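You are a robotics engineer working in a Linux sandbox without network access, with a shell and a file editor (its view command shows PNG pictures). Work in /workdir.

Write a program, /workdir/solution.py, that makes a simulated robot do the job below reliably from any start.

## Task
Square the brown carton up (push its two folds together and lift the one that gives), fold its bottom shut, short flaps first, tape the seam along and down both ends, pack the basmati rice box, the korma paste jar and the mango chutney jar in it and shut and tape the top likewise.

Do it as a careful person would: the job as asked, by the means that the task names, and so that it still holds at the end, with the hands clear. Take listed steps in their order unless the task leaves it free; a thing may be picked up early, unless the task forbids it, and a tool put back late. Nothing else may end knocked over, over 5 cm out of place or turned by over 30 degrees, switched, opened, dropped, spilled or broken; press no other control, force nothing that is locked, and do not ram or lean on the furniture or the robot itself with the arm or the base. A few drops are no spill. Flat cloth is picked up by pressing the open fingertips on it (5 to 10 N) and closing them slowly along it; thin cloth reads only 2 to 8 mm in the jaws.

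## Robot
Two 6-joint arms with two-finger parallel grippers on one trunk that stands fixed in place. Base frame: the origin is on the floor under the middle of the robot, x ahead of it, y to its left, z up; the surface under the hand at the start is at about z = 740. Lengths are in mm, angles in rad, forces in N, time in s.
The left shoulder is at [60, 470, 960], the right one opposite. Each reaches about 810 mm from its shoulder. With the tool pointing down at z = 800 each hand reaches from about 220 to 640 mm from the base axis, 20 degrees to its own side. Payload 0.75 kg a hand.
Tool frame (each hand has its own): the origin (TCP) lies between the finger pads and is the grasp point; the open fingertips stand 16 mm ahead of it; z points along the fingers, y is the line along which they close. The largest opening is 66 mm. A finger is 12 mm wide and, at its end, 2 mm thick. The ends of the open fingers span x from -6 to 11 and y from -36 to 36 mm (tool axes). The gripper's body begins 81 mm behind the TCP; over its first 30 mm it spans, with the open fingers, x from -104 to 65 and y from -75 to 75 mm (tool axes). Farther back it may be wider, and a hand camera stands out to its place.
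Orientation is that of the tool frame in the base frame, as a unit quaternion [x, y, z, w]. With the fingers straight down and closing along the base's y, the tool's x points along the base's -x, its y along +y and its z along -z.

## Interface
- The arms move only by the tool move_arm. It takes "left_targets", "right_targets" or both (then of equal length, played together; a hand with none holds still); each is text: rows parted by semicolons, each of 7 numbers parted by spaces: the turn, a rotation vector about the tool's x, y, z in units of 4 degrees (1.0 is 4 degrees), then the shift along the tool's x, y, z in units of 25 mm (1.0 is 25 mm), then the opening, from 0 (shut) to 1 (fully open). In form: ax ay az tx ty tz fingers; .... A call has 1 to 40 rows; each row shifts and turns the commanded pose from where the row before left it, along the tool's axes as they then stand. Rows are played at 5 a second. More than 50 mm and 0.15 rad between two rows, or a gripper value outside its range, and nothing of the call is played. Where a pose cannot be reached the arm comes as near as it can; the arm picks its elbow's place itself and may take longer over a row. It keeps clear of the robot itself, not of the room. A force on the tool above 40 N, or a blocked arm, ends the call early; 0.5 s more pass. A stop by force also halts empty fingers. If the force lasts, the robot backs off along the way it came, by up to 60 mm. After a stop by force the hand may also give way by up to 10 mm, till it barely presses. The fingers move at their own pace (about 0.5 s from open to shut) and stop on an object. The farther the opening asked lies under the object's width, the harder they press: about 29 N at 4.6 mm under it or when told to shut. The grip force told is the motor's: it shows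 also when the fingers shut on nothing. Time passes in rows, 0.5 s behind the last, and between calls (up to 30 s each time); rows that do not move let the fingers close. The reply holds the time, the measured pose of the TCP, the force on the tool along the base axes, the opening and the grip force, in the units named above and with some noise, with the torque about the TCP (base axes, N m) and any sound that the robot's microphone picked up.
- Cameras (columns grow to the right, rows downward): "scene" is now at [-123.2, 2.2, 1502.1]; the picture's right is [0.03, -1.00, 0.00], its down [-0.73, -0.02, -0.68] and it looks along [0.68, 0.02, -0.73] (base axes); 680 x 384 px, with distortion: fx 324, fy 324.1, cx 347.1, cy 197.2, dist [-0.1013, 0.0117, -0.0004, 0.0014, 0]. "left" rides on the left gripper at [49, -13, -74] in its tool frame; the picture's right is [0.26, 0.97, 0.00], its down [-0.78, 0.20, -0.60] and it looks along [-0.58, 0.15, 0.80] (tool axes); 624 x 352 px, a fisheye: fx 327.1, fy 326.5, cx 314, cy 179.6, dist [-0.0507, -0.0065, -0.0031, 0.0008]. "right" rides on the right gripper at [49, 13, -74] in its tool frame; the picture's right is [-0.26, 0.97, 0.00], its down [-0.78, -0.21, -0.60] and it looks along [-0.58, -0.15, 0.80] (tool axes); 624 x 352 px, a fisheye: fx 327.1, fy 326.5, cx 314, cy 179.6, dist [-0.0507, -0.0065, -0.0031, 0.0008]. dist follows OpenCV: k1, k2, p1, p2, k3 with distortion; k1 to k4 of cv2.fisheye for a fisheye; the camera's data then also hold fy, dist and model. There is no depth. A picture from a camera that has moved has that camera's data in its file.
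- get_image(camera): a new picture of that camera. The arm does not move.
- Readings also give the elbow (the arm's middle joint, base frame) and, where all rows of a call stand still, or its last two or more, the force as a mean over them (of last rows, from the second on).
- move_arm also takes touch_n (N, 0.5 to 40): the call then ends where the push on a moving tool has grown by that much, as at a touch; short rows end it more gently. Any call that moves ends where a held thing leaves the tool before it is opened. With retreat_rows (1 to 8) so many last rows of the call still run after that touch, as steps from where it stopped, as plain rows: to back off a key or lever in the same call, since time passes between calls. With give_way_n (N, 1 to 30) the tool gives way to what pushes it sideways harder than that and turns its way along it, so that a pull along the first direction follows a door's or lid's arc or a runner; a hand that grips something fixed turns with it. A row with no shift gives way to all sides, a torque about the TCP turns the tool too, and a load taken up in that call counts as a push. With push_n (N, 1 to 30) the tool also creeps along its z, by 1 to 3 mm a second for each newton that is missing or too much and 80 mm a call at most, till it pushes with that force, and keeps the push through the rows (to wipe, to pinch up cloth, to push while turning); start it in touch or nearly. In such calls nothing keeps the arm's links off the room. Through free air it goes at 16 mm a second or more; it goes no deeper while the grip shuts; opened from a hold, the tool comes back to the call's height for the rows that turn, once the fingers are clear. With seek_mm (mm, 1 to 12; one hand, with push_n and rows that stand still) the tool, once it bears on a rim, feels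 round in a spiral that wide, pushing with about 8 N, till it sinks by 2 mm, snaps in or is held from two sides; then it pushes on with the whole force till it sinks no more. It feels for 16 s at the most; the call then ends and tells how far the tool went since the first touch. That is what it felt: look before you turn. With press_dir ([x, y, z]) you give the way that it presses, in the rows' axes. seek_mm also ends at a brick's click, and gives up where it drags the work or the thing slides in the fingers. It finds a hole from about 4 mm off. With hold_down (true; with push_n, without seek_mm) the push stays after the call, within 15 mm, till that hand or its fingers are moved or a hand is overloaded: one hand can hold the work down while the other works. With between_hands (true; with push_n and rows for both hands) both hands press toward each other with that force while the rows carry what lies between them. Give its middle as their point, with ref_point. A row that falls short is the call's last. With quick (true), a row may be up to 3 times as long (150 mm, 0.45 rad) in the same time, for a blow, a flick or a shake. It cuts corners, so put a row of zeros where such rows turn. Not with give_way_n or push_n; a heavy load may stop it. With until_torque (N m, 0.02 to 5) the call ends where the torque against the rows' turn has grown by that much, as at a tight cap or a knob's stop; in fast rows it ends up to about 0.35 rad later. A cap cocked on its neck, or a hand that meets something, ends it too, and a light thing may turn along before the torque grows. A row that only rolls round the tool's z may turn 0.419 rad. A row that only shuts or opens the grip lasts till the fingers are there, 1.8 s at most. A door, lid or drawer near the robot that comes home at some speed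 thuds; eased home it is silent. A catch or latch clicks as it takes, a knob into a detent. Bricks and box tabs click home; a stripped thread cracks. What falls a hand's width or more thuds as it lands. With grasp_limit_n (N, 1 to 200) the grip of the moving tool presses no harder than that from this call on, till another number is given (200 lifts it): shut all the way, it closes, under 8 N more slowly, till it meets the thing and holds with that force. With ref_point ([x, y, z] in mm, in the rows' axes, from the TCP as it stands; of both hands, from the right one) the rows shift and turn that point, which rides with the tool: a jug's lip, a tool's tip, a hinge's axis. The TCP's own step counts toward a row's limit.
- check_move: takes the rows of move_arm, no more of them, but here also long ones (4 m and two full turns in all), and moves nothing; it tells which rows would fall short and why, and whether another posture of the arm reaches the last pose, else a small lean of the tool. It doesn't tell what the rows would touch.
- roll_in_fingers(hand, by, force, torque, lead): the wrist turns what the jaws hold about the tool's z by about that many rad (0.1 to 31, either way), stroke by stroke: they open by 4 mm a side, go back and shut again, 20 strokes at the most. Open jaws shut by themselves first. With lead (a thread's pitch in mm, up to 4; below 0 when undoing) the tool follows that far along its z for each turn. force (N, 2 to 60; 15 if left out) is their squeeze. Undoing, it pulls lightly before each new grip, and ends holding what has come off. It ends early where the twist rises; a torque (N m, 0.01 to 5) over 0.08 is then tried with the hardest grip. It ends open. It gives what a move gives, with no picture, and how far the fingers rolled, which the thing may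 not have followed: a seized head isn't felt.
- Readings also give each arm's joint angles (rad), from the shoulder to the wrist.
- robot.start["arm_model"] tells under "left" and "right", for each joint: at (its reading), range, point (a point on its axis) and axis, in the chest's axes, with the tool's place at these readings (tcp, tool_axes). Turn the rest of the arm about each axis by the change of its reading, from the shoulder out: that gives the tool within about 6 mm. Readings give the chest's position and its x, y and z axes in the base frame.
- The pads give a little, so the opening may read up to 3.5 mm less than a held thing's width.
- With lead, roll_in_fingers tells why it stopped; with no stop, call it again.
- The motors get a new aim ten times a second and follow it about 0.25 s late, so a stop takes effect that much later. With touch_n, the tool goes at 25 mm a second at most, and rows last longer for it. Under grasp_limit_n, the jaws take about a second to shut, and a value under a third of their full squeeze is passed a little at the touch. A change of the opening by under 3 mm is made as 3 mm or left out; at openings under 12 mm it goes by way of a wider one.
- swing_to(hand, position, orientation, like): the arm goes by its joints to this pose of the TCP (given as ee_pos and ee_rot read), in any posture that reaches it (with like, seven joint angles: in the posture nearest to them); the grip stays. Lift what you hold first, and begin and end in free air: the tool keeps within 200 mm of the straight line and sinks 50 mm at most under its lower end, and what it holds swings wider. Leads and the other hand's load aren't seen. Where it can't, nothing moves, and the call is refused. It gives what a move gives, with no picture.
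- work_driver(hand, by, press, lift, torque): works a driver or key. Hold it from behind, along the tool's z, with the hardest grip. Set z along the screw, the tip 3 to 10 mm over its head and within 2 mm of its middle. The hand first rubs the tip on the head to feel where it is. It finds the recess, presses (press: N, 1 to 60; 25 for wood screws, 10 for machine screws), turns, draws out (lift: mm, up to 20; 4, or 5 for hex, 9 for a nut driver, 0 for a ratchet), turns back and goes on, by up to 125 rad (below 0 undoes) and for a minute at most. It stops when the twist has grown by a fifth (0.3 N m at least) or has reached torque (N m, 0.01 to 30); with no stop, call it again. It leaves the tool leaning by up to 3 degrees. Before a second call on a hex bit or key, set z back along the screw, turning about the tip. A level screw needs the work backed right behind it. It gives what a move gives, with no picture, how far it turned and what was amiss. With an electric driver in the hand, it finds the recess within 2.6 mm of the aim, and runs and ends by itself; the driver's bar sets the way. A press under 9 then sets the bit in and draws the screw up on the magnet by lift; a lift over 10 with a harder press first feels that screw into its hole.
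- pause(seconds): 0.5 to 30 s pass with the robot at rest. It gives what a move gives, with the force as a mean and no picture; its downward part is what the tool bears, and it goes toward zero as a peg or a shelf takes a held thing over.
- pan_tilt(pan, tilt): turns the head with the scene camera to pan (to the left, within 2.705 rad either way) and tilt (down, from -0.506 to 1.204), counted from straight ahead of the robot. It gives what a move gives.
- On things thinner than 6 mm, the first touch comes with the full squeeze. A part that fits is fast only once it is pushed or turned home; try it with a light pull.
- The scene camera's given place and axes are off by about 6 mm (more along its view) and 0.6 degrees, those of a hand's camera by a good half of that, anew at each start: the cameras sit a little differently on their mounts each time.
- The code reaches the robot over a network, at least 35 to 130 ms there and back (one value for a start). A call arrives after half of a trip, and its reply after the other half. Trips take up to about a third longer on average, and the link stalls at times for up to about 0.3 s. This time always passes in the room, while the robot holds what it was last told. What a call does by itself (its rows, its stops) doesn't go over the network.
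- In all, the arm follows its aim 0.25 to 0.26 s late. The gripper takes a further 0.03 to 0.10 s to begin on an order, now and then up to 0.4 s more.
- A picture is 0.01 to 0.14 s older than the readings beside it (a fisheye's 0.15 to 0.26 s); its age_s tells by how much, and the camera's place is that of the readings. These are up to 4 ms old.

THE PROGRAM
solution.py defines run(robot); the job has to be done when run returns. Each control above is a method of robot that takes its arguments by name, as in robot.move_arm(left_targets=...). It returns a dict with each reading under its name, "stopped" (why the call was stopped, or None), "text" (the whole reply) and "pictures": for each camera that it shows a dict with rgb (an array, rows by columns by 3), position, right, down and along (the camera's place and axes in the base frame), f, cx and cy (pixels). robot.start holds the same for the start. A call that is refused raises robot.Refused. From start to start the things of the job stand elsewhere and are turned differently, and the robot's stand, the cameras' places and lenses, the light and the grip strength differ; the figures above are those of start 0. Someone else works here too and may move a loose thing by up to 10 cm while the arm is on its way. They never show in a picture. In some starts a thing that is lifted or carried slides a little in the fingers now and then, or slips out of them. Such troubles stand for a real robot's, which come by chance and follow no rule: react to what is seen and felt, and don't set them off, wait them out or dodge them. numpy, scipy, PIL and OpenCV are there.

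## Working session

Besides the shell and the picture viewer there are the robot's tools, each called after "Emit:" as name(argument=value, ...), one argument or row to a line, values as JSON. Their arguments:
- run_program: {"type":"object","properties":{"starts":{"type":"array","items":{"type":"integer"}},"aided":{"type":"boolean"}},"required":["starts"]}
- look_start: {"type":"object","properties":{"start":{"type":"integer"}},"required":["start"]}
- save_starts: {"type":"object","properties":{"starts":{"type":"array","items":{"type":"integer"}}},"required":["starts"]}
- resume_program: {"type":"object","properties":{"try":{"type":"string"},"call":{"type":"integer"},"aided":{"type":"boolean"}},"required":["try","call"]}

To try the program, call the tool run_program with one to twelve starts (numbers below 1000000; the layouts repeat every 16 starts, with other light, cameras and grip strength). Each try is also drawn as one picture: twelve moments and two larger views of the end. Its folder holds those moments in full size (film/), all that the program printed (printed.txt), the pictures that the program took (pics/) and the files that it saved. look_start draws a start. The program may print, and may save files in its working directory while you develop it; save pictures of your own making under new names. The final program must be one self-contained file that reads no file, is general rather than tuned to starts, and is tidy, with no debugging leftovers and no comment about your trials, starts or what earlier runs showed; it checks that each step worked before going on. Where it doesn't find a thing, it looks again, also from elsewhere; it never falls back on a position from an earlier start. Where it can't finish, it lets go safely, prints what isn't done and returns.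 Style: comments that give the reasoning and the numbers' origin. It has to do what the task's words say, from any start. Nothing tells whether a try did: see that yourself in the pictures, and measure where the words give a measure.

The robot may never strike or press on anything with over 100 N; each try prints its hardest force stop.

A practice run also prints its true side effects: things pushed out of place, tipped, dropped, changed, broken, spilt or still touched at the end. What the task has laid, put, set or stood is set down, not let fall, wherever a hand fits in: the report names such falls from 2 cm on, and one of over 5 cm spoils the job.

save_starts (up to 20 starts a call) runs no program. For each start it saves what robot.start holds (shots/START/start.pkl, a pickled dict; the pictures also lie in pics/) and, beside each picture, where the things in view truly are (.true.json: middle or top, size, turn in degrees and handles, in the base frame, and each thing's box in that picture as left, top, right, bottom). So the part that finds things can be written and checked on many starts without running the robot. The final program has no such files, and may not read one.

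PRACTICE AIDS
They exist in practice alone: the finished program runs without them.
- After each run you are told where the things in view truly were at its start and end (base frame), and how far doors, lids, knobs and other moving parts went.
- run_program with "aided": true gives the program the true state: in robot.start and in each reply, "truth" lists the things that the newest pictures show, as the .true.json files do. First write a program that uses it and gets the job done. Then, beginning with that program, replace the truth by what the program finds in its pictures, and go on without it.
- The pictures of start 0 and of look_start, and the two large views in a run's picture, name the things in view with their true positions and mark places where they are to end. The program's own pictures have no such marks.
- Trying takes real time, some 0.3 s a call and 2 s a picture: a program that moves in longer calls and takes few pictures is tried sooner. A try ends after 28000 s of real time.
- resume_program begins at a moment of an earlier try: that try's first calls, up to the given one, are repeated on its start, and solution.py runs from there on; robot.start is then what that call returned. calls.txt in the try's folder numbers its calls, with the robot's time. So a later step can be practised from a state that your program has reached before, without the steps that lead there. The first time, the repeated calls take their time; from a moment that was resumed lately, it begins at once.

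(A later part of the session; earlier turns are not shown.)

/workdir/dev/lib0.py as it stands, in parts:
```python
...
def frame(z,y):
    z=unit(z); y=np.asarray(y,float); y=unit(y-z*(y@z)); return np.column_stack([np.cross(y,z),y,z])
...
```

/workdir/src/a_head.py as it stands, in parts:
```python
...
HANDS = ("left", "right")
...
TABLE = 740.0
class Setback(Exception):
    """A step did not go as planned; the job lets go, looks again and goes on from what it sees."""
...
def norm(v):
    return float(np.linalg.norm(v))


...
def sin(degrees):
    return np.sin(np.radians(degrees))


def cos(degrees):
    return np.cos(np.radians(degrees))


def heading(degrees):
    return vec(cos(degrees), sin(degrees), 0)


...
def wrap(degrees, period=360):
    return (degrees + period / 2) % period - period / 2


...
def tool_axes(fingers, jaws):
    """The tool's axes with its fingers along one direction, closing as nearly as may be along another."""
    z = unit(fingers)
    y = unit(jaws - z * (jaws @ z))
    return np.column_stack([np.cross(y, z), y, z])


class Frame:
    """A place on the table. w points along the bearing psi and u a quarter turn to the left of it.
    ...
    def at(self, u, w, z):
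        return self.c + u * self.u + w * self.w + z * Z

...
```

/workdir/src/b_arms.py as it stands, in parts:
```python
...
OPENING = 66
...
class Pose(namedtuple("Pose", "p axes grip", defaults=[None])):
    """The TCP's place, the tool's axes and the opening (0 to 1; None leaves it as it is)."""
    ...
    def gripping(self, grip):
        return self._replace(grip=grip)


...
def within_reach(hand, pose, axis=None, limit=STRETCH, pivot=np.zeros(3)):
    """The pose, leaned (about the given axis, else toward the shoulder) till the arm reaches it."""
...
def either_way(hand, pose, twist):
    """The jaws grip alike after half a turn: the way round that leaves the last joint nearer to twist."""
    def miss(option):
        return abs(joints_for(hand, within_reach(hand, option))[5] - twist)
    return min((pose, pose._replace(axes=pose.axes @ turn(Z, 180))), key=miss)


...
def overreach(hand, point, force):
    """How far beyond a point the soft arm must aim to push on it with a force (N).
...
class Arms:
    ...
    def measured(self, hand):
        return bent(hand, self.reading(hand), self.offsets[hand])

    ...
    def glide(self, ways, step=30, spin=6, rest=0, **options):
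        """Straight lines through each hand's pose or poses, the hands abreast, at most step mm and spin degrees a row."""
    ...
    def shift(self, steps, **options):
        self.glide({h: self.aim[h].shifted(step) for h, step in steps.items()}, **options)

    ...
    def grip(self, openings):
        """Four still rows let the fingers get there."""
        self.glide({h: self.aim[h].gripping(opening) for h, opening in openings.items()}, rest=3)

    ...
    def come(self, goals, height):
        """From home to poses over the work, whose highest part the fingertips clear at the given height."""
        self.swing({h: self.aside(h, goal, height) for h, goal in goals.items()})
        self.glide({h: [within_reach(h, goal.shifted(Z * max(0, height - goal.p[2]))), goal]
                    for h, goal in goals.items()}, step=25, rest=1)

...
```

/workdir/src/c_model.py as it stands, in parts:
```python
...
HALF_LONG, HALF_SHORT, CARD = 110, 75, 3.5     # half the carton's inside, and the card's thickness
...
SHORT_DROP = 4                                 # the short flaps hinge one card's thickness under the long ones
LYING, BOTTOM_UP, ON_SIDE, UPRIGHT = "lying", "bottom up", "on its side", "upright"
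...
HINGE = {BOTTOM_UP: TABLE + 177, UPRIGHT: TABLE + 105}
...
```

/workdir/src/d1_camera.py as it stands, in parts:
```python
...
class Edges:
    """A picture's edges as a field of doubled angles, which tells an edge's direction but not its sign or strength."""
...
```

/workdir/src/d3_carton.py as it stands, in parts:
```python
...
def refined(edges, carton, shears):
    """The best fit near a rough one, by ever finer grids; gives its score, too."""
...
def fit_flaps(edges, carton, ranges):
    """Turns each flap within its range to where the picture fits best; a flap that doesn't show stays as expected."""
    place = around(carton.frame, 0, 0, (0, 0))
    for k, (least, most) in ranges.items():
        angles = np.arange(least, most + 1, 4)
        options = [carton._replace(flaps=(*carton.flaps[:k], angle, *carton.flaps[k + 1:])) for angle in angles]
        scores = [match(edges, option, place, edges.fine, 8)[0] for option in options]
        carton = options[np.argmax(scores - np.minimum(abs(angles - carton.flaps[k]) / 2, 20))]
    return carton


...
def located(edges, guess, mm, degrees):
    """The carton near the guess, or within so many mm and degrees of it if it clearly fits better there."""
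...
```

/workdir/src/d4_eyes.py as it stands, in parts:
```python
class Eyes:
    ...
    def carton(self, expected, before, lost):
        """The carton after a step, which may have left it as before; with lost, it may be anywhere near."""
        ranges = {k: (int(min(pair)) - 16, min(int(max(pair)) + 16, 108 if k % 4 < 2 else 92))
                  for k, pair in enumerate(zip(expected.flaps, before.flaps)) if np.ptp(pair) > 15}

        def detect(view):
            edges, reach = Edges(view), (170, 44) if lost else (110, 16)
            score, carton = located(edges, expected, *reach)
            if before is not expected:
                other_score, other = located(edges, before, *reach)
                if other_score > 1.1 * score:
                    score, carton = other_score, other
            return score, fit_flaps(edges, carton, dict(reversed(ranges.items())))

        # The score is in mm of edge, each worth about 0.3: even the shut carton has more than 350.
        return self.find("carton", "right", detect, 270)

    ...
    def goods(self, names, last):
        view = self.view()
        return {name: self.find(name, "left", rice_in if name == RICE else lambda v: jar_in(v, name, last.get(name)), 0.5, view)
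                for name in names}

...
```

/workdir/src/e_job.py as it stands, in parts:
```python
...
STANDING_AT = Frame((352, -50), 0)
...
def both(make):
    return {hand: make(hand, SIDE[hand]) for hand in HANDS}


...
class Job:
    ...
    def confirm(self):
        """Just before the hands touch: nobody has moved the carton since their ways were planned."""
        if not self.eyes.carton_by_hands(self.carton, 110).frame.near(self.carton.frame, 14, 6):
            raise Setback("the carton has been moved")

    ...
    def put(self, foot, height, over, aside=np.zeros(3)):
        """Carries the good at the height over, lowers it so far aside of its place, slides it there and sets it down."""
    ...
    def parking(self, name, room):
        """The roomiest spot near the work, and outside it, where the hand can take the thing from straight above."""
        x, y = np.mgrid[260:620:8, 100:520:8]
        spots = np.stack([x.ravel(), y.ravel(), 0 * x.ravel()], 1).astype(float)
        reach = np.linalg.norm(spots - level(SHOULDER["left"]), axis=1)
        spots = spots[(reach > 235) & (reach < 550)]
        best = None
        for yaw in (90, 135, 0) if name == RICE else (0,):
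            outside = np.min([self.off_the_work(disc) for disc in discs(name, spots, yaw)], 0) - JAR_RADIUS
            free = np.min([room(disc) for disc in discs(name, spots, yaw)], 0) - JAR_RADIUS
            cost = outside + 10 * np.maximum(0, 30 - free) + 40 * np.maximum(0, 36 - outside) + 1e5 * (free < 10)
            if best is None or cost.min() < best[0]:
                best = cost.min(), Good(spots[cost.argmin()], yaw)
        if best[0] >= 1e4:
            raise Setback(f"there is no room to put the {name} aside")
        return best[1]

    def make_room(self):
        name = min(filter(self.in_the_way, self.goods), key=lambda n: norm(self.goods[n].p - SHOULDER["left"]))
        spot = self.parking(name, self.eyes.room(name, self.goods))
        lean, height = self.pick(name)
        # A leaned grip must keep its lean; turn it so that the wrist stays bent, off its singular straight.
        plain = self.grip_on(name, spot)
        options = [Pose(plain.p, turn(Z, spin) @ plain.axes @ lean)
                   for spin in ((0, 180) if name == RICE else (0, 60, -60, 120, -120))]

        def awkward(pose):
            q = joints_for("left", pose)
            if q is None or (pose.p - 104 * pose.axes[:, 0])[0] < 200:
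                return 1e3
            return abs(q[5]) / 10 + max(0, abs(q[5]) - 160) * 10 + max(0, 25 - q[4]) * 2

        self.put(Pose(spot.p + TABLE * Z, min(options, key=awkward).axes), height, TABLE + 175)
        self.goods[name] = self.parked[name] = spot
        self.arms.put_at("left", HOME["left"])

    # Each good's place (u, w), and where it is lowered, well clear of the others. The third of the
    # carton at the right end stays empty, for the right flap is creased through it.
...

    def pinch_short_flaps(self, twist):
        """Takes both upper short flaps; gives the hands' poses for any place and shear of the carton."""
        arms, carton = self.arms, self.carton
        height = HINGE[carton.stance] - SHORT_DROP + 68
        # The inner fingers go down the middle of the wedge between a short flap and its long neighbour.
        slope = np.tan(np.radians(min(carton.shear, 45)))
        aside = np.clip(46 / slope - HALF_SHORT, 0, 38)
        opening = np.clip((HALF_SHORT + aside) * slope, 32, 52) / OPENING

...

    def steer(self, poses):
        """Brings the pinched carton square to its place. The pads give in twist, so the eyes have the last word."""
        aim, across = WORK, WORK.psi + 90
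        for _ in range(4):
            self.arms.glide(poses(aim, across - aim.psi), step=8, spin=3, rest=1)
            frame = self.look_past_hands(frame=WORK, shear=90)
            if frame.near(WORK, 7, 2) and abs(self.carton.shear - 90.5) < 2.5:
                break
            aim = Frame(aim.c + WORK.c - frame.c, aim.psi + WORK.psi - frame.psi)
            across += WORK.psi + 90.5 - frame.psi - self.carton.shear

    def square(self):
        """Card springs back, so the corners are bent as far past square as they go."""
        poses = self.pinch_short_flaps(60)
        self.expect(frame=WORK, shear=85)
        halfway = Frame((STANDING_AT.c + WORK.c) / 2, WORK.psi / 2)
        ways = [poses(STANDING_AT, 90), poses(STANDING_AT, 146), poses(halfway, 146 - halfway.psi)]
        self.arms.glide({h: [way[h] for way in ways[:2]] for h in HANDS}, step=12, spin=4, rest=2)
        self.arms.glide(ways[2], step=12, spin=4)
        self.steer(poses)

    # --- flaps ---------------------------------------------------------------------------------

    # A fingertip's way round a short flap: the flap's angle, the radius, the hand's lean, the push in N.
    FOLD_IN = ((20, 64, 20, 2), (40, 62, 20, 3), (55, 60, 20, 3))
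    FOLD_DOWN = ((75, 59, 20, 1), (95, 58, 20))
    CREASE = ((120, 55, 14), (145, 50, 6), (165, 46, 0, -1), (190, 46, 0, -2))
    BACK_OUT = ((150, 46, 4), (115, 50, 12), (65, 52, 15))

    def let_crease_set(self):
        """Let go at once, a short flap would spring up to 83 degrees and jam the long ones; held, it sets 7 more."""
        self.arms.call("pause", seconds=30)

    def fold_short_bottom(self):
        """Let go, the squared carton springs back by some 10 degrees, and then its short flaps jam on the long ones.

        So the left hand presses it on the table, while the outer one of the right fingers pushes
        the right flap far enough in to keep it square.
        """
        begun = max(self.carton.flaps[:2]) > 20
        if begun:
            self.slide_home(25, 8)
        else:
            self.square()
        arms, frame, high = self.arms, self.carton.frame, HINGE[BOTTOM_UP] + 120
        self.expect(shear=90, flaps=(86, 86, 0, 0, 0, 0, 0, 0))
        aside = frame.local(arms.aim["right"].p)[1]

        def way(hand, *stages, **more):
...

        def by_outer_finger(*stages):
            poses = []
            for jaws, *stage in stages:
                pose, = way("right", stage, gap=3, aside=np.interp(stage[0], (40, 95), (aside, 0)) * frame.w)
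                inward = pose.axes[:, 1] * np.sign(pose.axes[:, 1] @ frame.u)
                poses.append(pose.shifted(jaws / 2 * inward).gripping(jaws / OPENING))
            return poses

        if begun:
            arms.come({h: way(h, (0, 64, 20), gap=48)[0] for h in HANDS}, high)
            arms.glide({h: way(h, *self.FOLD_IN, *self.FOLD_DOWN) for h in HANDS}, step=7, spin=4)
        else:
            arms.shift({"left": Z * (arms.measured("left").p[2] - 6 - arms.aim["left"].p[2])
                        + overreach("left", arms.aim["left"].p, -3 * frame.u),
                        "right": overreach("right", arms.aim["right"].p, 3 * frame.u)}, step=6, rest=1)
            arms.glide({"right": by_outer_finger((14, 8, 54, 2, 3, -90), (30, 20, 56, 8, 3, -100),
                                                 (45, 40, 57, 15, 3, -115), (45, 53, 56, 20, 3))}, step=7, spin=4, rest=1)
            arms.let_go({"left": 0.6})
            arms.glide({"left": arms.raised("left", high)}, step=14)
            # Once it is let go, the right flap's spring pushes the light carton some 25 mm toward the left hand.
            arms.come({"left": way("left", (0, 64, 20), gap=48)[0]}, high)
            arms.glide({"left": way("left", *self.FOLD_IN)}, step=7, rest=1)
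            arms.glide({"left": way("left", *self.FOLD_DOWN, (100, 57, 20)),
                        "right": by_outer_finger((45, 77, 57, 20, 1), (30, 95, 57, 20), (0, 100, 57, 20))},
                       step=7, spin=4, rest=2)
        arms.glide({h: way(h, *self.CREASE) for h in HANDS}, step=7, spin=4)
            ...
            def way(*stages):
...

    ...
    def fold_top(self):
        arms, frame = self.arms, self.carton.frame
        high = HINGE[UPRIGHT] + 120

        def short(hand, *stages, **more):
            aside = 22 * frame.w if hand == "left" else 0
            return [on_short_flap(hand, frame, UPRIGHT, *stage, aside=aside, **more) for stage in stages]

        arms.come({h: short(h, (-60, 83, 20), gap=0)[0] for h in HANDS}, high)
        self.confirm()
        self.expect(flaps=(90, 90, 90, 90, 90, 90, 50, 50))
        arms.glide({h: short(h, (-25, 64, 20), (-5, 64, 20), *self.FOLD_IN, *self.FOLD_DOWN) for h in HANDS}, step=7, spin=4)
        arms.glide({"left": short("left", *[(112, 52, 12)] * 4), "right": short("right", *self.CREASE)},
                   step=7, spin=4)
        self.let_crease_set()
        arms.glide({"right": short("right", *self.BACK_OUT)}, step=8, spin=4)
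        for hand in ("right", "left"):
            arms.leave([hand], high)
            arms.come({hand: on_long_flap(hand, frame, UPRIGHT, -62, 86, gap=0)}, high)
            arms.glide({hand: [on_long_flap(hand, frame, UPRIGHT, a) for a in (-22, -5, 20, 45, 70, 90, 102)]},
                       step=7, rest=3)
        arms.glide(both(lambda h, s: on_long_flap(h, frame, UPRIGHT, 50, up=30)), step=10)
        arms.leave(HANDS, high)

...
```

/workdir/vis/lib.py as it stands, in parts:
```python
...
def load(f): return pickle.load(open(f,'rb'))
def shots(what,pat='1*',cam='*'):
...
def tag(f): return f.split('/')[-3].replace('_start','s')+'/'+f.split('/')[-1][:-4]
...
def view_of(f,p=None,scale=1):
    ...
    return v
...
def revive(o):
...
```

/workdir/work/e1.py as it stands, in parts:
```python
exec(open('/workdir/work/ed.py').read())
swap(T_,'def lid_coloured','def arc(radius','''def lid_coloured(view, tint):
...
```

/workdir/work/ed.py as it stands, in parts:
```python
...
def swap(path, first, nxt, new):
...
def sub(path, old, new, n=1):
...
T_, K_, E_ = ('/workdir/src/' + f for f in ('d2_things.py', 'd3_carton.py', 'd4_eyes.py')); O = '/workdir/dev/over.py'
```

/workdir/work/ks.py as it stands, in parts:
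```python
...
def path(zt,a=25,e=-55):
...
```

View /workdir/work/a.png

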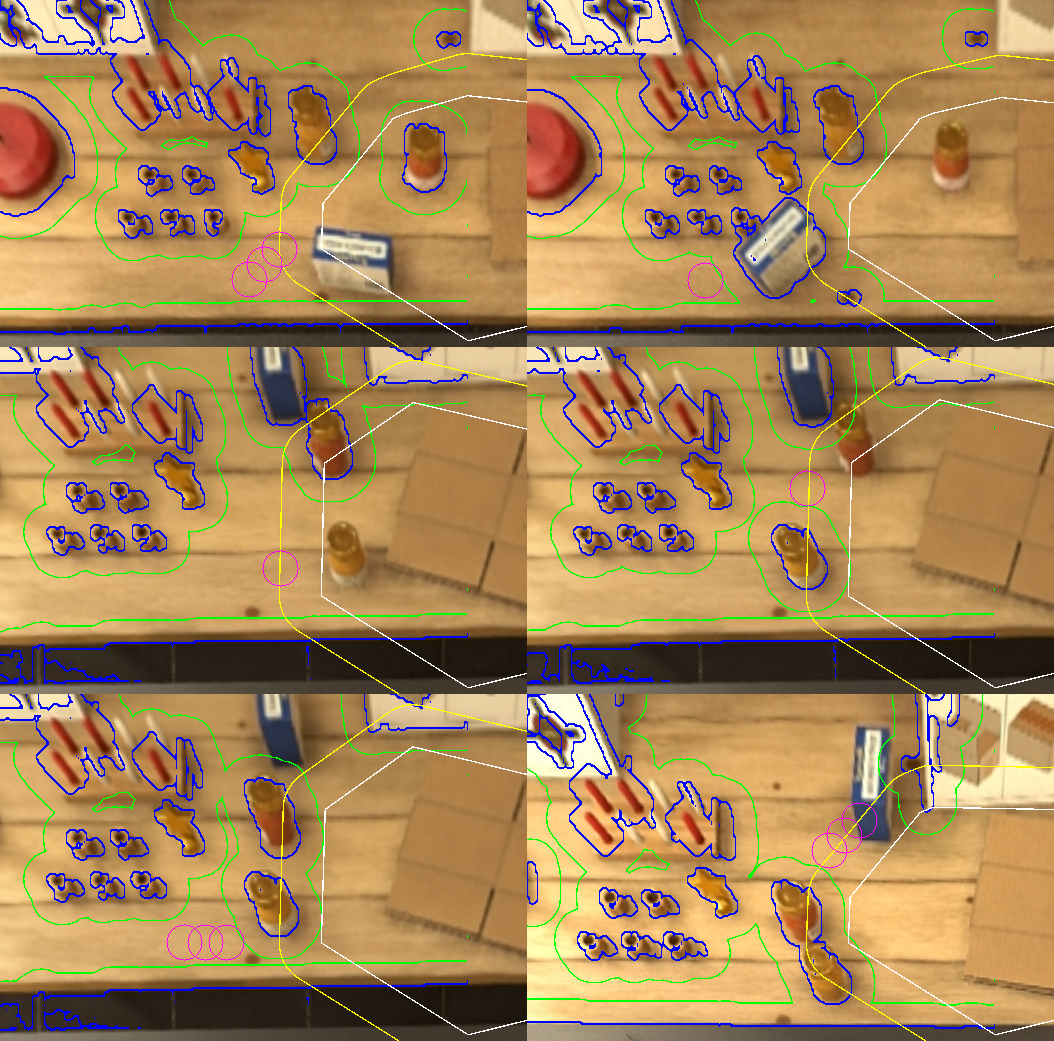

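```bash
cd /workdir && python3 - <<'E'
exec(open('/workdir/work/ed.py').read())
sub(J,'''            cost = outside + 10 * np.maximum(0, 30 - free) + 40 * np.maximum(0, 36 - outside) + 1e5 * (free < 10)
''','''            cost = outside + 10 * np.maximum(0, 30 - free) + 40 * np.maximum(0, 36 - outside) + 1e5 * (free < 10)
            if name in self.parked:
                # It did not get or stay there, so another spot is better.
                cost += 300 * (np.linalg.norm(spots - self.parked[name].p, axis=1) < 40)
''')
sub(J,'''        self.put(Pose(spot.p + TABLE * Z, min(options, key=awkward).axes), height, TABLE + 175)
        self.goods[name] = self.parked[name] = spot
''','''        self.parked[name] = spot
        self.put(Pose(spot.p + TABLE * Z, min(options, key=awkward).axes), height, TABLE + 175)
        self.goods[name] = spot
''')
swap(J,'    def pinch_short_flaps','    def steer','''    def pinch_short_flaps(self):
        """Takes both upper short flaps; gives the hands' poses for any place and shear of the carton."""
        arms, carton = self.arms, self.carton
        hinge = HINGE[BOTTOM_UP] - SHORT_DROP
        # The inner fingers go down the middle of the wedge between a short flap and its long neighbour.
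        slope = np.tan(np.radians(min(carton.shear, 45)))
        aside = np.clip(46 / slope - HALF_SHORT, 0, 38)
        opening = np.clip((HALF_SHORT + aside) * slope, 32, 52) / OPENING

        def plain(frame, shear, s, angle=0):
            jaws = heading(frame.psi + shear)
            return Pose(frame.at(s * HALF_LONG, 0, hinge + 68 * cos(angle))
                        + s * (aside * np.cross(jaws, Z) - 68 * sin(angle) * jaws), tool_axes(-Z, jaws))

        # The way round that leaves the wrists free for the quarter turn of squaring up.
        spin = both(lambda h, s: plain(STANDING_AT, 42, s).axes.T @ either_way(h, plain(STANDING_AT, 42, s), 60).axes)

        def poses(frame, shear, up=0, flaps=(0, 0)):
            def pose(h, s):
                p, axes, _ = plain(frame, shear, s, flaps[HANDS.index(h)])
                return within_reach(h, Pose(p + up * Z, axes @ spin[h]), axes[:, 1])
            return both(pose)

        hover = poses(carton.frame, carton.shear, 45, carton.flaps)
        arms.come({h: pose.gripping(opening) for h, pose in hover.items()}, hinge + 113)
        self.confirm()
        arms.glide(poses(carton.frame, carton.shear, 0, carton.flaps), step=10, rest=1)
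        if max(carton.flaps[:2]) > 5:
            arms.glide(poses(carton.frame, carton.shear), step=8, rest=1)
        arms.grip({h: 0 for h in HANDS})
        if min(map(arms.width, HANDS)) < 1.5:
            raise Setback("a short flap is not in the jaws")
        self.carton = carton._replace(flaps=(0,) * 8)
        return poses

''')
sub(J,"self.pinch_short_flaps(60)","self.pinch_short_flaps()")
sub(J,'''    FOLD_IN = ((20, 64, 20, 2), (40, 62, 20, 3), (55, 60, 20, 3))''','''    FOLD_IN = ((20, 64, 20, 3), (40, 62, 20, 4), (55, 60, 20, 3.5))''')
sub(J,'''    def fold_short_bottom(self):''','''    def catch_up(self, frame):
        """A stiff crease holds the soft right arm back, and a fingertip that bears down on a steep flap jams."""
        arms = self.arms
        newton = overreach("right", arms.aim["right"].p, frame.u)
        goal = arms.aim["right"].p - self.FOLD_IN[-1][-1] * newton
        for _ in range(5):
            if frame.u @ (goal - arms.measured("right").p) < 5:
                return
            arms.shift({"right": 1.5 * newton}, rest=1)
        raise Setback("the right flap does not fold")

    def fold_short_bottom(self):''')
sub(J,"begun = max(self.carton.flaps[:2]) > 20","begun = max(self.carton.flaps[:2]) > 50")
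sub(J,'''            arms.glide({h: way(h, *self.FOLD_IN, *self.FOLD_DOWN) for h in HANDS}, step=7, spin=4)
''','''            arms.glide({h: way(h, *self.FOLD_IN) for h in HANDS}, step=7)
            self.catch_up(frame)
            arms.glide({h: way(h, *self.FOLD_DOWN) for h in HANDS}, step=7, spin=4)
''')
sub(J,'''+ overreach("left", arms.aim["left"].p, -3 * frame.u),
                        "right": overreach("right", arms.aim["right"].p, 3 * frame.u)}, step=6, rest=1)
            arms.glide({"right": by_outer_finger((14, 8, 54, 2, 3, -90), (30, 20, 56, 8, 3, -100),
                                                 (45, 40, 57, 15, 3, -115), (45, 53, 56, 20, 3))}, step=7, spin=4, rest=1)
''','''+ overreach("left", arms.aim["left"].p, -4 * frame.u),
                        "right": overreach("right", arms.aim["right"].p, 3 * frame.u)}, step=6, rest=1)
            arms.glide({"right": by_outer_finger((14, 8, 54, 2, 3.5, -90), (30, 20, 56, 8, 5.5, -100),
                                                 (45, 40, 57, 15, 5.5, -115), (45, 52, 57, 20, 5),
                                                 (45, 54, 56, 20, 3.5))}, step=7, spin=4, rest=1)
            self.catch_up(frame)
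''')
sub(J,'''        arms.glide({h: short(h, (-25, 64, 20), (-5, 64, 20), *self.FOLD_IN, *self.FOLD_DOWN) for h in HANDS}, step=7, spin=4)
''','''        arms.glide({h: short(h, (-25, 64, 20), (-5, 64, 20), *self.FOLD_IN) for h in HANDS}, step=7, spin=4)
        self.catch_up(frame)
        arms.glide({h: short(h, *self.FOLD_DOWN) for h in HANDS}, step=7, spin=4)
''')
E
python3 work/dry2.py 3 2>&1 | tail -5; ./bld from=131_start43@183 stop=fold_long_bottom
```

```text
3 calibra calibra make_ro make_ro fetch open_up stand_u fold_sh fold_lo tape tidy_gu note_ta tip_ove set_upr splay pack pack pack fold_to tape tidy_gu note_ta
```

Emit:
resume_program(
  try="131_start43",
  call=183,
  aided=true,
)

```text
start 43: the program ran to its end; ended at 418 s after 36 calls; force stops 1, the hardest at 40 N; side effects: none; picture: runs/133_start43/film.png
truly, at the start (base frame, mm): brown carton middle [362.0, -162.0, 742.0], turned -69.0 degrees; basmati rice box middle [507.0, 96.0, 773.0], turned 36.0 degrees; brown carton inside top [320.0, -178.0, 818.0], turned -69.0 degrees; korma paste jar middle [386.0, 29.0, 773.0], turned -58.0 degrees; mango chutney jar middle [531.0, 242.0, 773.0], turned -148.0 degrees; lid middle [386.0, 29.0, 802.0], turned -58.0 degrees; lid middle [531.0, 242.0, 802.0], turned -148.0 degrees; gold star middle [445.0, 295.0, 777.0], turned -90.0 degrees; brown carton left bottom flap middle [270.0, -159.0, 748.0], turned to 0.0 degrees (shut 90.0, open 0.0); brown carton left wall middle [349.0, -129.0, 748.0], turned to 2.0 degrees (shut 90.0, open 0.0); brown carton front bottom flap middle [279.0, -194.0, 742.0], turned to 0.0 degrees (shut 90.0, open 0.0); wooden bead middle [380.0, 356.0, 752.0], turned 90.0 degrees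; brown carton left top flap middle [429.0, -99.0, 748.0], turned to 0.0 degrees (shut 90.0, open 0.0); red candle middle [532.0, 323.0, 773.0], turned 90.0 degrees; wooden bead middle [442.0, 387.0, 752.0], turned 90.0 degrees; brown carton front top flap middle [445.0, -130.0, 742.0], turned to 0.0 degrees (shut 90.0, open 0.0)
truly, at the end (base frame, mm): brown carton middle [295.0, -1.0, 866.0], turned -77.0 degrees; basmati rice box middle [295.0, 241.0, 773.0], turned -90.0 degrees; brown carton inside top [370.0, 17.0, 911.0], turned -77.0 degrees; korma paste jar middle [372.0, 232.0, 773.0], turned -44.0 degrees; mango chutney jar middle [531.0, 242.0, 773.0], turned -148.0 degrees; brown carton left bottom flap middle [347.0, 113.0, 951.0], turned to 6.4 degrees (shut 90.0, open 0.0); brown carton right bottom flap middle [395.0, -86.0, 949.0], turned to 22.5 degrees (shut 90.0, open 0.0); brown carton front bottom flap middle [289.0, -2.0, 955.0], turned to -9.2 degrees (shut 90.0, open 0.0); brown carton back bottom flap middle [449.0, 17.0, 955.0], turned to -1.2 degrees (shut 90.0, open 0.0); brown carton left wall middle [346.0, 117.0, 866.0], turned to 83.4 degrees (shut 90.0, open 0.0); brown carton right wall middle [397.0, -101.0, 866.0], turned to 83.4 degrees (shut 90.0, open 0.0); brown carton back wall middle [448.0, 17.0, 866.0], turned to 96.6 degrees (shut 90.0, open 0.0); brown carton left top flap middle [346.0, 117.0, 782.0], turned to -0.3 degrees (shut 90.0, open 0.0); lid middle [372.0, 232.0, 802.0], turned -44.0 degrees; brown carton front top flap middle [296.0, -1.0, 778.0], turned to 1.2 degrees (shut 90.0, open 0.0); brown carton back top flap middle [448.0, 17.0, 778.0], turned to -0.5 degrees (shut 90.0, open 0.0)
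truly, parts that move: brown carton left bottom flap turns from 90 (shut) to 0 (open) degrees: 0 at the start, 0 to 70.3 on the way, 6.4 at the end; brown carton left wall turns from 90 (shut) to 0 (open) degrees: 2 at the start, 2 to 135 on the way, 83.4 at the end; brown carton front bottom flap turns from 90 (shut) to 0 (open) degrees: 0 at the start, -15 to 0.4 on the way, -9.2 at the end; brown carton left top flap turns from 90 (shut) to 0 (open) degrees: 0 at the start, -0.3 to 0 on the way, -0.3 at the end; brown carton front top flap turns from 90 (shut) to 0 (open) degrees: 0 at the start, -2.2 to 8.6 on the way, 1.2 at the end; brown carton right bottom flap turns from 90 (shut) to 0 (open) degrees: -0 at the start, -0.2 to 47.4 on the way, 22.5 at the end; brown carton right wall turns from 90 (shut) to 0 (open) degrees: 41.6 at the start, 41.6 to 135 on the way, 83.4 at the end; brown carton back bottom flap turns from 90 (shut) to 0 (open) degrees: 0.7 at the start, -3.7 to 0.7 on the way, -1.2 at the end
```

```bash
cd /workdir && W=200 ./sl 43 9 10 133 | head -50
```

```text
== 9 fold_short_bottom @183 t=340 real 64
 [185] l [258 173 1021] e[-2 5 -5] F[-4 7 -2] w52.4 | r [328 -177 1019] e[-2 -3 -7] F[-5 -6 -2] w51.7 | (358,14) 23 bbf=-2 fbf=-9 lbf=35 lw=76 rbf=18
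 [186] l [320 79 1012] e[-1 2 -6] F[-5 9 -2] w52.4 | r [404 -95 1018] e[0 -1 -8] F[-10 -13 -5] w51.7 | (358,14) 23 bbf=-2 fbf=-9 lbf=35 lw=76 rbf=18
 [187] carton_by_hands 0.8s: bottom up [355.3 10.7] psi 25.1 sh 74 flaps [28 0 0 0 0 0 0 0] | err [-1.8 -4.1] 1.8 true sh 76 [35 18 -9 -2 0 -1 1 -1] tilt 0
 [188] l [322 78 970] e[0 1 -4] F[2 -1 4] w52.4 | r [403 -89 985] e[-2 4 4] F[4 7 13] w52.4 | (373,3) 16 t6 bbf=-4 fbf=-9 lbf=32 lw=83 rbf=47
 [189] l [316 107 967] e[-2 -2 -14] F[8 -13 2] w52.7 | r [401 -88 985] e[-3 5 4] F[3 5 10] w52.4 | (374,3) 15 t6 bbf=-3 fbf=-9 ftf=2 lbf=11 lw=84 rbf=47
 [190] l [317 109 966] e[-1 0 -15] F[7 -12 1] w2.4 | r [404 -94 977] e[0 0 -4] F[2 1 3] | (372,8) 13 fbf=-9 lbf=2 lw=83 rbf=22
fold_short_bottom: a short flap is not in the jaws
!! [190] a short flap is not in the jaws :: pinch_short_flaps:1587 < square:1604 < fold_short_bottom:1645
 [192] l [317 109 966] e[0 0 -15] F[6 -9 -1] w20.4 | (371,8) 13 fbf=-9 lbf=6 lw=83 rbf=22
 [193] l [317 109 1022] e[0 0 -18] F[1 -2 -4] w20.4 | (371,8) 13 fbf=-9 lbf=6 lw=83 rbf=22
 [194] r [404 -93 1018] e[0 0 -22] F[3 3 -4] | (371,8) 13 fbf=-9 lbf=6 lw=83 rbf=22
 [195] l [301 470 1057] e[-16 362 17] F[7 -1 4] w20.4 | 
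 [196] r [301 -471 1057] e[-103 -377 17] F[6 2 4] | 
-- @196
 carton score 545.26
 [197] carton 6.8s: bottom up [372.4 6.3] psi 12.8 sh 83 flaps [28 0 0 0 0 0 0 0] | err [-1.9 0.4] -0.5 true sh 83 [6 22 -9 -1 0 -1 1 0] tilt 0
== 10 fold_short_bottom @196 t=369 real 89
 [198] l [284 174 1020] e[-1 5 -6] F[-4 6 -2] w51.3 | r [319 -186 1021] e[-3 -4 -5] F[-7 -5 -2] w52.4 | (371,8) 13 fbf=-9 lbf=6 lw=83 rbf=22
 [199] l [352 84 1012] e[0 2 -6] F[-1 4 0] w51.3 | r [396 -103 1018] e[-1 -2 -8] F[-6 -6 -2] w52.4 | (371,8) 13 fbf=-9 lbf=6 lw=83 rbf=22
 [200] carton_by_hands 0.9s: bottom up [377. -19.4] psi 11.0 sh 64 flaps [28 0 0 0 0 0 0 0] | err [-28. -0.7] -2.1 true sh 83 [6 22 -9 -1 0 -1 1 0] tilt 0 EYE-OFF
fold_short_bottom: the carton has been moved
!! [200] the carton has been moved :: confirm:1180 < pinch_short_flaps:1581 < square:1604 < fold_short_bottom:1645
 [202] l [352 83 1033] e[1 1 -7] F[-8 11 -5] w51.3 | (371,8) 13 fbf=-9 lbf=6 lw=83 rbf=22
 [203] r [396 -102 1032] e[0 -1 -8] F[-10 -11 -6] w52.4 | (371,8) 13 fbf=-9 lbf=6 lw=83 rbf=22
 [204] l [300 470 1056] e[-51 388 16] F[8 -1 4] w51.3 | 
 [205] r [301 -470 1056] e[-96 -369 16] F[6 1 4] w52.4 | 
-- @205
 carton score 548.06
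 [206] carton 6.7s: bottom up [371.1 6.3] psi 13.2 sh 83 flaps [28 0 0 0 0 0 0 0] | err [-1.6 -0.8] -0.1 true sh 83 [6 22 -9 -1 0 -1 1 0] tilt 0
```

```bash
cd /workdir && cat > vis/ff.py <<'E'
exec(open('/workdir/vis/lib.py').read())
import collections
R=[]
for f,p,t,r,n in shots('carton','13[0-9]*','s'):
    tf=f[:-5]+'.true'
    if not os.path.exists(tf): continue
    st,c,psi,sh,fl,tilt,z=load(tf)
    if st not in HINGE: continue
    up=range(4) if st==BOTTOM_UP else range(4,8)
    exp,bef,lost=revive(n['args'])
    if not lost and hash(f)%6: continue
    v=view_of(f); e=Edges(v); t0=time.time()
    g=bef._replace(frame=Frame(c,psi),shear=sh) if bef.stance==st else exp._replace(frame=Frame(c,psi),shear=sh)
    s,k=located(e,g,0,0)
    ranges={i:(-12 if st==BOTTOM_UP else -52,108 if i%4<2 else 92) for i in reversed(up)}
    out=[]
    for it in range(2):
        k=fit_flaps(e,k,ranges); s,k=refined(e,k,(k.shear-10,k.shear+10))
    print(tag(f),'L' if lost else ' ',np.round([g.flaps[i] for i in up]).astype(int),'->',np.round([k.flaps[i] for i in up]).astype(int),'true',np.round([fl[i] for i in up]).astype(int),f'sh {k.shear:.0f}/{sh:.0f} d {norm(k.frame.c-c):.0f} {wrap(k.frame.psi-psi):.0f} s {s:.0f} {time.time()-t0:.1f}s', 'BAD'*int(max(abs(k.flaps[i]-fl[i]) for i in up)>14))
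E
PYTHONHASHSEED=1 python3 vis/ff.py 2>&1 | sed 's/  */ /g' | tail -70
```

```text
130s40/209s [0 0 0 0] -> [0 0 0 0] true [ 0 0 0 -1] sh 42/41 d 2 0 s 863 1.5s 
130s40/233s [0 0 0 0] -> [88 88 0 0] true [91 91 -2 -1] sh 88/90 d 6 1 s 1093 1.6s 
130s40/353s [0 0 0 0] -> [-40 -28 0 0] true [-37 -36 1 0] sh 88/87 d 3 1 s 861 1.2s 
130s41/208s [0 0 0 0] -> [ 96 100 0 0] true [97 97 -1 -1] sh 86/87 d 2 0 s 1088 1.5s 
130s42/149s [96 96 0 0] -> [88 88 44 48] true [91 90 49 48] sh 88/90 d 1 1 s 945 0.9s 
130s42/259s [-39 -35 0 0] -> [-40 40 -40 -40] true [-40 -36 -38 -42] sh 89/89 d 1 0 s 1025 1.1s BAD
130s45/242s [0 0 0 0] -> [0 4 4 0] true [ 1 -1 4 1] sh 88/87 d 4 0 s 891 1.1s 
130s46/323s [-35 -35 -40 -40] -> [104 -32 -40 -40] true [-37 -37 -38 -42] sh 90/89 d 2 0 s 920 1.0s BAD
130s46/448s L [89 85 44 52] -> [76 80 60 28] true [90 90 90 90] sh 91/89 d 2 0 s 687 1.0s BAD
130s47/370s [-35 -35 -40 -40] -> [-36 36 -40 -40] true [-37 -37 -39 -42] sh 88/87 d 7 0 s 803 1.0s BAD
130s50/267s [90 90 88 60] -> [80 84 88 60] true [90 90 90 90] sh 90/89 d 4 1 s 773 0.9s BAD
130s50/323s L [90 90 88 60] -> [92 84 88 60] true [90 90 90 90] sh 89/89 d 5 1 s 792 0.9s BAD
130s50/404s [90 90 88 60] -> [80 92 92 60] true [90 90 90 90] sh 91/89 d 4 1 s 731 0.9s BAD
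130s50/431s [0 0 0 0] -> [0 4 0 0] true [ 1 0 1 -1] sh 89/89 d 2 1 s 907 1.0s 
130s50/484s [-35 -35 -40 -40] -> [-40 36 -36 -40] true [-38 -36 -37 -42] sh 90/89 d 4 1 s 873 1.0s BAD
130s54/240s L [90 90 48 48] -> [ 84 84 -12 60] true [91 90 90 90] sh 89/89 d 5 1 s 797 1.0s BAD
130s54/327s [90 90 90 90] -> [ 88 84 -12 64] true [90 90 90 90] sh 90/89 d 7 1 s 699 0.8s BAD
130s54/457s L [-35 -35 -40 -40] -> [ 76 88 -40 8] true [ 66 84 -40 5] sh 88/89 d 6 0 s 1192 1.0s 
130s54/480s L [ 73 85 -40 8] -> [80 84 48 52] true [88 88 47 53] sh 88/89 d 4 1 s 708 0.9s 
130s54/493s [81 90 48 52] -> [80 92 48 52] true [88 88 47 53] sh 91/89 d 5 0 s 825 1.0s 
130s55/268s [90 90 88 60] -> [96 92 88 60] true [91 90 90 90] sh 90/89 d 5 0 s 734 0.8s BAD
130s55/462s L [89 37 44 52] -> [ 92 108 56 92] true [90 90 90 90] sh 92/90 d 1 1 s 594 0.9s BAD
131s43/184s L [0 0 0 0] -> [32 20 -8 0] true [35 18 -9 -2] sh 75/76 d 3 1 s 926 1.4s 
131s43/226s L [28 20 0 0] -> [32 20 4 0] true [ 36 18 -15 -2] sh 77/78 d 1 -0 s 1060 1.4s BAD
131s47/314s L [-35 -35 -40 -36] -> [ 76 -28 -40 -36] true [-36 -35 -38 -38] sh 89/89 d 7 0 s 976 1.0s BAD
131s47/329s L [-35 -35 -40 -36] -> [ 76 -28 -40 -36] true [-36 -35 -38 -38] sh 89/89 d 7 -0 s 967 1.0s BAD
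131s47/344s L [-35 -35 -40 -36] -> [ 76 -24 24 -36] true [-36 -35 -38 -38] sh 91/89 d 7 0 s 993 1.0s BAD
131s48/289s [90 90 90 90] -> [80 88 28 64] true [90 91 90 90] sh 86/87 d 5 2 s 698 0.9s BAD
131s48/391s [-35 -35 -40 -36] -> [ 80 -32 -36 -36] true [-36 -35 -37 -38] sh 90/87 d 5 0 s 758 1.0s BAD
131s49/215s [0 0 0 0] -> [96 96 0 0] true [100 100 -1 -1] sh 86/87 d 3 1 s 1093 1.5s 
131s49/345s [-35 -39 0 0] -> [ 80 40 24 -36] true [-35 -36 -40 -38] sh 88/87 d 3 0 s 1009 1.0s BAD
131s49/413s [-35 -35 -36 -36] -> [ 88 -32 -40 -36] true [-35 -36 -40 -38] sh 87/87 d 2 0 s 933 1.0s BAD
131s51/120s [0 0 0 0] -> [0 0 0 0] true [0 0 0 0] sh 42/40 d 6 0 s 974 1.3s 
131s51/440s [90 90 90 64] -> [80 96 88 24] true [90 90 90 90] sh 88/87 d 5 1 s 795 1.1s BAD
131s51/477s [0 0 0 0] -> [-36 -52 0 0] true [-39 -36 0 0] sh 89/87 d 5 1 s 1044 1.0s BAD
131s52/328s [-35 -35 -36 -36] -> [104 -28 -36 -36] true [-38 -36 -39 -37] sh 87/87 d 5 0 s 966 1.1s BAD
131s53/206s L [0 0 0 0] -> [ 32 24 -12 0] true [ 34 21 -11 -1] sh 84/85 d 6 2 s 1096 1.5s 
131s53/248s L [32 20 0 0] -> [ 40 20 -12 0] true [ 38 21 -14 -2] sh 79/80 d 8 2 s 1126 1.5s 
131s53/270s [36 20 0 0] -> [ 32 16 -12 0] true [ 32 16 -14 -4] sh 64/66 d 10 2 s 1208 1.5s 
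131s53/291s L [36 20 0 0] -> [ 40 20 -12 0] true [ 38 22 -16 -2] sh 76/78 d 8 2 s 1062 1.4s 
131s53/302s [40 20 0 0] -> [32 16 0 0] true [ 34 17 -16 -4] sh 65/67 d 11 2 s 1087 1.4s BAD
131s53/324s [40 20 0 0] -> [32 16 92 0] true [ 33 15 -16 -4] sh 63/65 d 10 1 s 1053 1.4s BAD
131s54/245s [90 90 90 90] -> [80 96 92 64] true [91 91 90 90] sh 88/88 d 9 0 s 679 0.8s BAD
131s54/293s L [-35 -35 -40 -36] -> [ 80 -28 24 -36] true [-37 -35 -39 -38] sh 91/88 d 6 1 s 1003 0.9s BAD
131s54/381s [-35 -35 -40 -36] -> [84 84 44 52] true [88 91 47 53] sh 89/88 d 3 1 s 964 0.9s 
131s55/162s [0 0 0 0] -> [0 0 0 4] true [0 0 0 0] sh 41/40 d 7 -0 s 981 1.4s 
131s55/274s [90 90 88 64] -> [ 80 44 -12 64] true [91 91 90 90] sh 86/87 d 3 1 s 810 1.0s BAD
131s56/237s [90 90 52 48] -> [88 88 48 48] true [91 92 48 48] sh 85/87 d 7 1 s 1015 1.0s 
131s56/303s [90 90 52 48] -> [84 96 88 28] true [91 92 90 90] sh 86/87 d 5 0 s 717 1.0s BAD
131s56/310s [90 90 90 90] -> [80 44 24 64] true [91 92 90 90] sh 88/87 d 2 1 s 794 1.0s BAD
131s56/395s [-35 -35 -36 -40] -> [ 80 40 -36 -40] true [-36 -36 -37 -40] sh 89/87 d 4 1 s 971 1.0s BAD
131s56/422s [-35 -35 -36 -40] -> [ 92 40 -36 -40] true [-36 -36 -37 -40] sh 88/87 d 4 1 s 887 1.1s BAD
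132s43/158s L [0 0 0 0] -> [0 0 0 4] true [0 0 0 1] sh 42/42 d 3 0 s 1012 1.4s 
133s43/184s L [0 0 0 0] -> [32 16 -8 0] true [35 18 -9 -2] sh 74/76 d 3 2 s 924 1.4s 
133s43/197s L [28 0 0 0] -> [ 8 16 -8 0] true [ 6 22 -9 -1] sh 83/83 d 1 -0 s 953 1.4s 
133s43/206s L [28 0 0 0] -> [ 8 16 -12 4] true [ 6 22 -9 -1] sh 83/83 d 3 0 s 935 1.5s 
133s43/215s L [28 0 0 0] -> [ 8 16 -8 0] true [ 6 22 -9 -1] sh 83/83 d 1 -0 s 974 1.5s 
```

```bash
cd /workdir && python3 - <<'E'
exec(open('/workdir/work/ed.py').read())
sub(E_,'''if np.ptp(pair) > 15}
''','''if np.ptp(pair) > 15}
        if lost and expected.stance == BOTTOM_UP and max(expected.flaps[2:]) < 25:
            ranges = dict.fromkeys((0, 1), (-12, 108))
''')
sub(E_,'''            return score, fit_flaps(edges, carton, dict(reversed(ranges.items())))
''','''            if lost and ranges:
                carton = located(edges, fit_flaps(edges, carton, ranges), 0, 0)[1]
            return score, fit_flaps(edges, carton, ranges)
''')
sub(K_,"for k, (least, most) in ranges.items():","for k, (least, most) in reversed(ranges.items()):")
sub(J,"np.clip((HALF_SHORT + aside) * slope, 32, 52) / OPENING","np.clip((HALF_SHORT + aside) * slope, 32, 52 if carton.shear < 60 else OPENING) / OPENING")
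E
./bld from=131_start43@183 stop=fold_long_bottom
```

```text
(no output)
```

Emit:
resume_program(
  try="131_start43",
  call=183,
  aided=true,
)

```text
start 43: the program ran to its end; ended at 501 s after 56 calls; force stops 0; side effects: none; picture: runs/134_start43/film.png
truly, at the start (base frame, mm): brown carton middle [362.0, -162.0, 742.0], turned -69.0 degrees; basmati rice box middle [507.0, 96.0, 773.0], turned 36.0 degrees; brown carton inside top [320.0, -178.0, 818.0], turned -69.0 degrees; korma paste jar middle [386.0, 29.0, 773.0], turned -58.0 degrees; mango chutney jar middle [531.0, 242.0, 773.0], turned -148.0 degrees; lid middle [386.0, 29.0, 802.0], turned -58.0 degrees; lid middle [531.0, 242.0, 802.0], turned -148.0 degrees; gold star middle [445.0, 295.0, 777.0], turned -90.0 degrees; brown carton left bottom flap middle [270.0, -159.0, 748.0], turned to 0.0 degrees (shut 90.0, open 0.0); brown carton left wall middle [349.0, -129.0, 748.0], turned to 2.0 degrees (shut 90.0, open 0.0); brown carton front bottom flap middle [279.0, -194.0, 742.0], turned to 0.0 degrees (shut 90.0, open 0.0); wooden bead middle [380.0, 356.0, 752.0], turned 90.0 degrees; brown carton left top flap middle [429.0, -99.0, 748.0], turned to 0.0 degrees (shut 90.0, open 0.0); red candle middle [532.0, 323.0, 773.0], turned 90.0 degrees; wooden bead middle [442.0, 387.0, 752.0], turned 90.0 degrees; brown carton front top flap middle [445.0, -130.0, 742.0], turned to 0.0 degrees (shut 90.0, open 0.0)
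truly, at the end (base frame, mm): brown carton middle [307.0, -109.0, 866.0], turned -33.0 degrees; basmati rice box middle [295.0, 241.0, 773.0], turned -90.0 degrees; brown carton inside top [349.0, -44.0, 911.0], turned -33.0 degrees; korma paste jar middle [372.0, 232.0, 773.0], turned -44.0 degrees; mango chutney jar middle [531.0, 242.0, 773.0], turned -148.0 degrees; wooden bead middle [380.0, 480.0, 752.0], turned 90.0 degrees; wooden bead middle [380.0, 418.0, 752.0], turned 90.0 degrees; wooden bead middle [380.0, 356.0, 752.0], turned 90.0 degrees; wooden bead middle [442.0, 449.0, 752.0], turned 90.0 degrees; wooden bead middle [442.0, 387.0, 752.0], turned 90.0 degrees; lid middle [372.0, 232.0, 802.0], turned -44.0 degrees; red tape gun middle [486.0, -541.0, 769.0], turned -6.0 degrees; gold star middle [445.0, 295.0, 777.0], turned -90.0 degrees; red candle middle [532.0, 458.0, 773.0], turned 90.0 degrees; brown carton front bottom flap middle [304.0, -114.0, 955.0], turned to -9.1 degrees (shut 90.0, open 0.0); white candle middle [532.0, 413.0, 773.0], turned 90.0 degrees
truly, parts that move: brown carton left bottom flap turns from 90 (shut) to 0 (open) degrees: 0 at the start, 0 to 149.5 on the way, 96.4 at the end; brown carton left wall turns from 90 (shut) to 0 (open) degrees: 2 at the start, 2 to 135 on the way, 87.4 at the end; brown carton front bottom flap turns from 90 (shut) to 0 (open) degrees: 0 at the start, -9.2 to 0 on the way, -9.1 at the end; brown carton left top flap turns from 90 (shut) to 0 (open) degrees: 0 at the start, -0.3 to 0 on the way, -0.3 at the end; brown carton front top flap turns from 90 (shut) to 0 (open) degrees: 0 at the start, -1.8 to 3.8 on the way, 1.5 at the end; brown carton right bottom flap turns from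 90 (shut) to 0 (open) degrees: 17.6 at the start, -3.7 to 149.3 on the way, 96.7 at the end; brown carton right wall turns from 90 (shut) to 0 (open) degrees: 76 at the start, 76 to 135 on the way, 87.4 at the end; brown carton back bottom flap turns from 90 (shut) to 0 (open) degrees: -1.9 at the start, -7 to -1.4 on the way, -1.4 at the end
```

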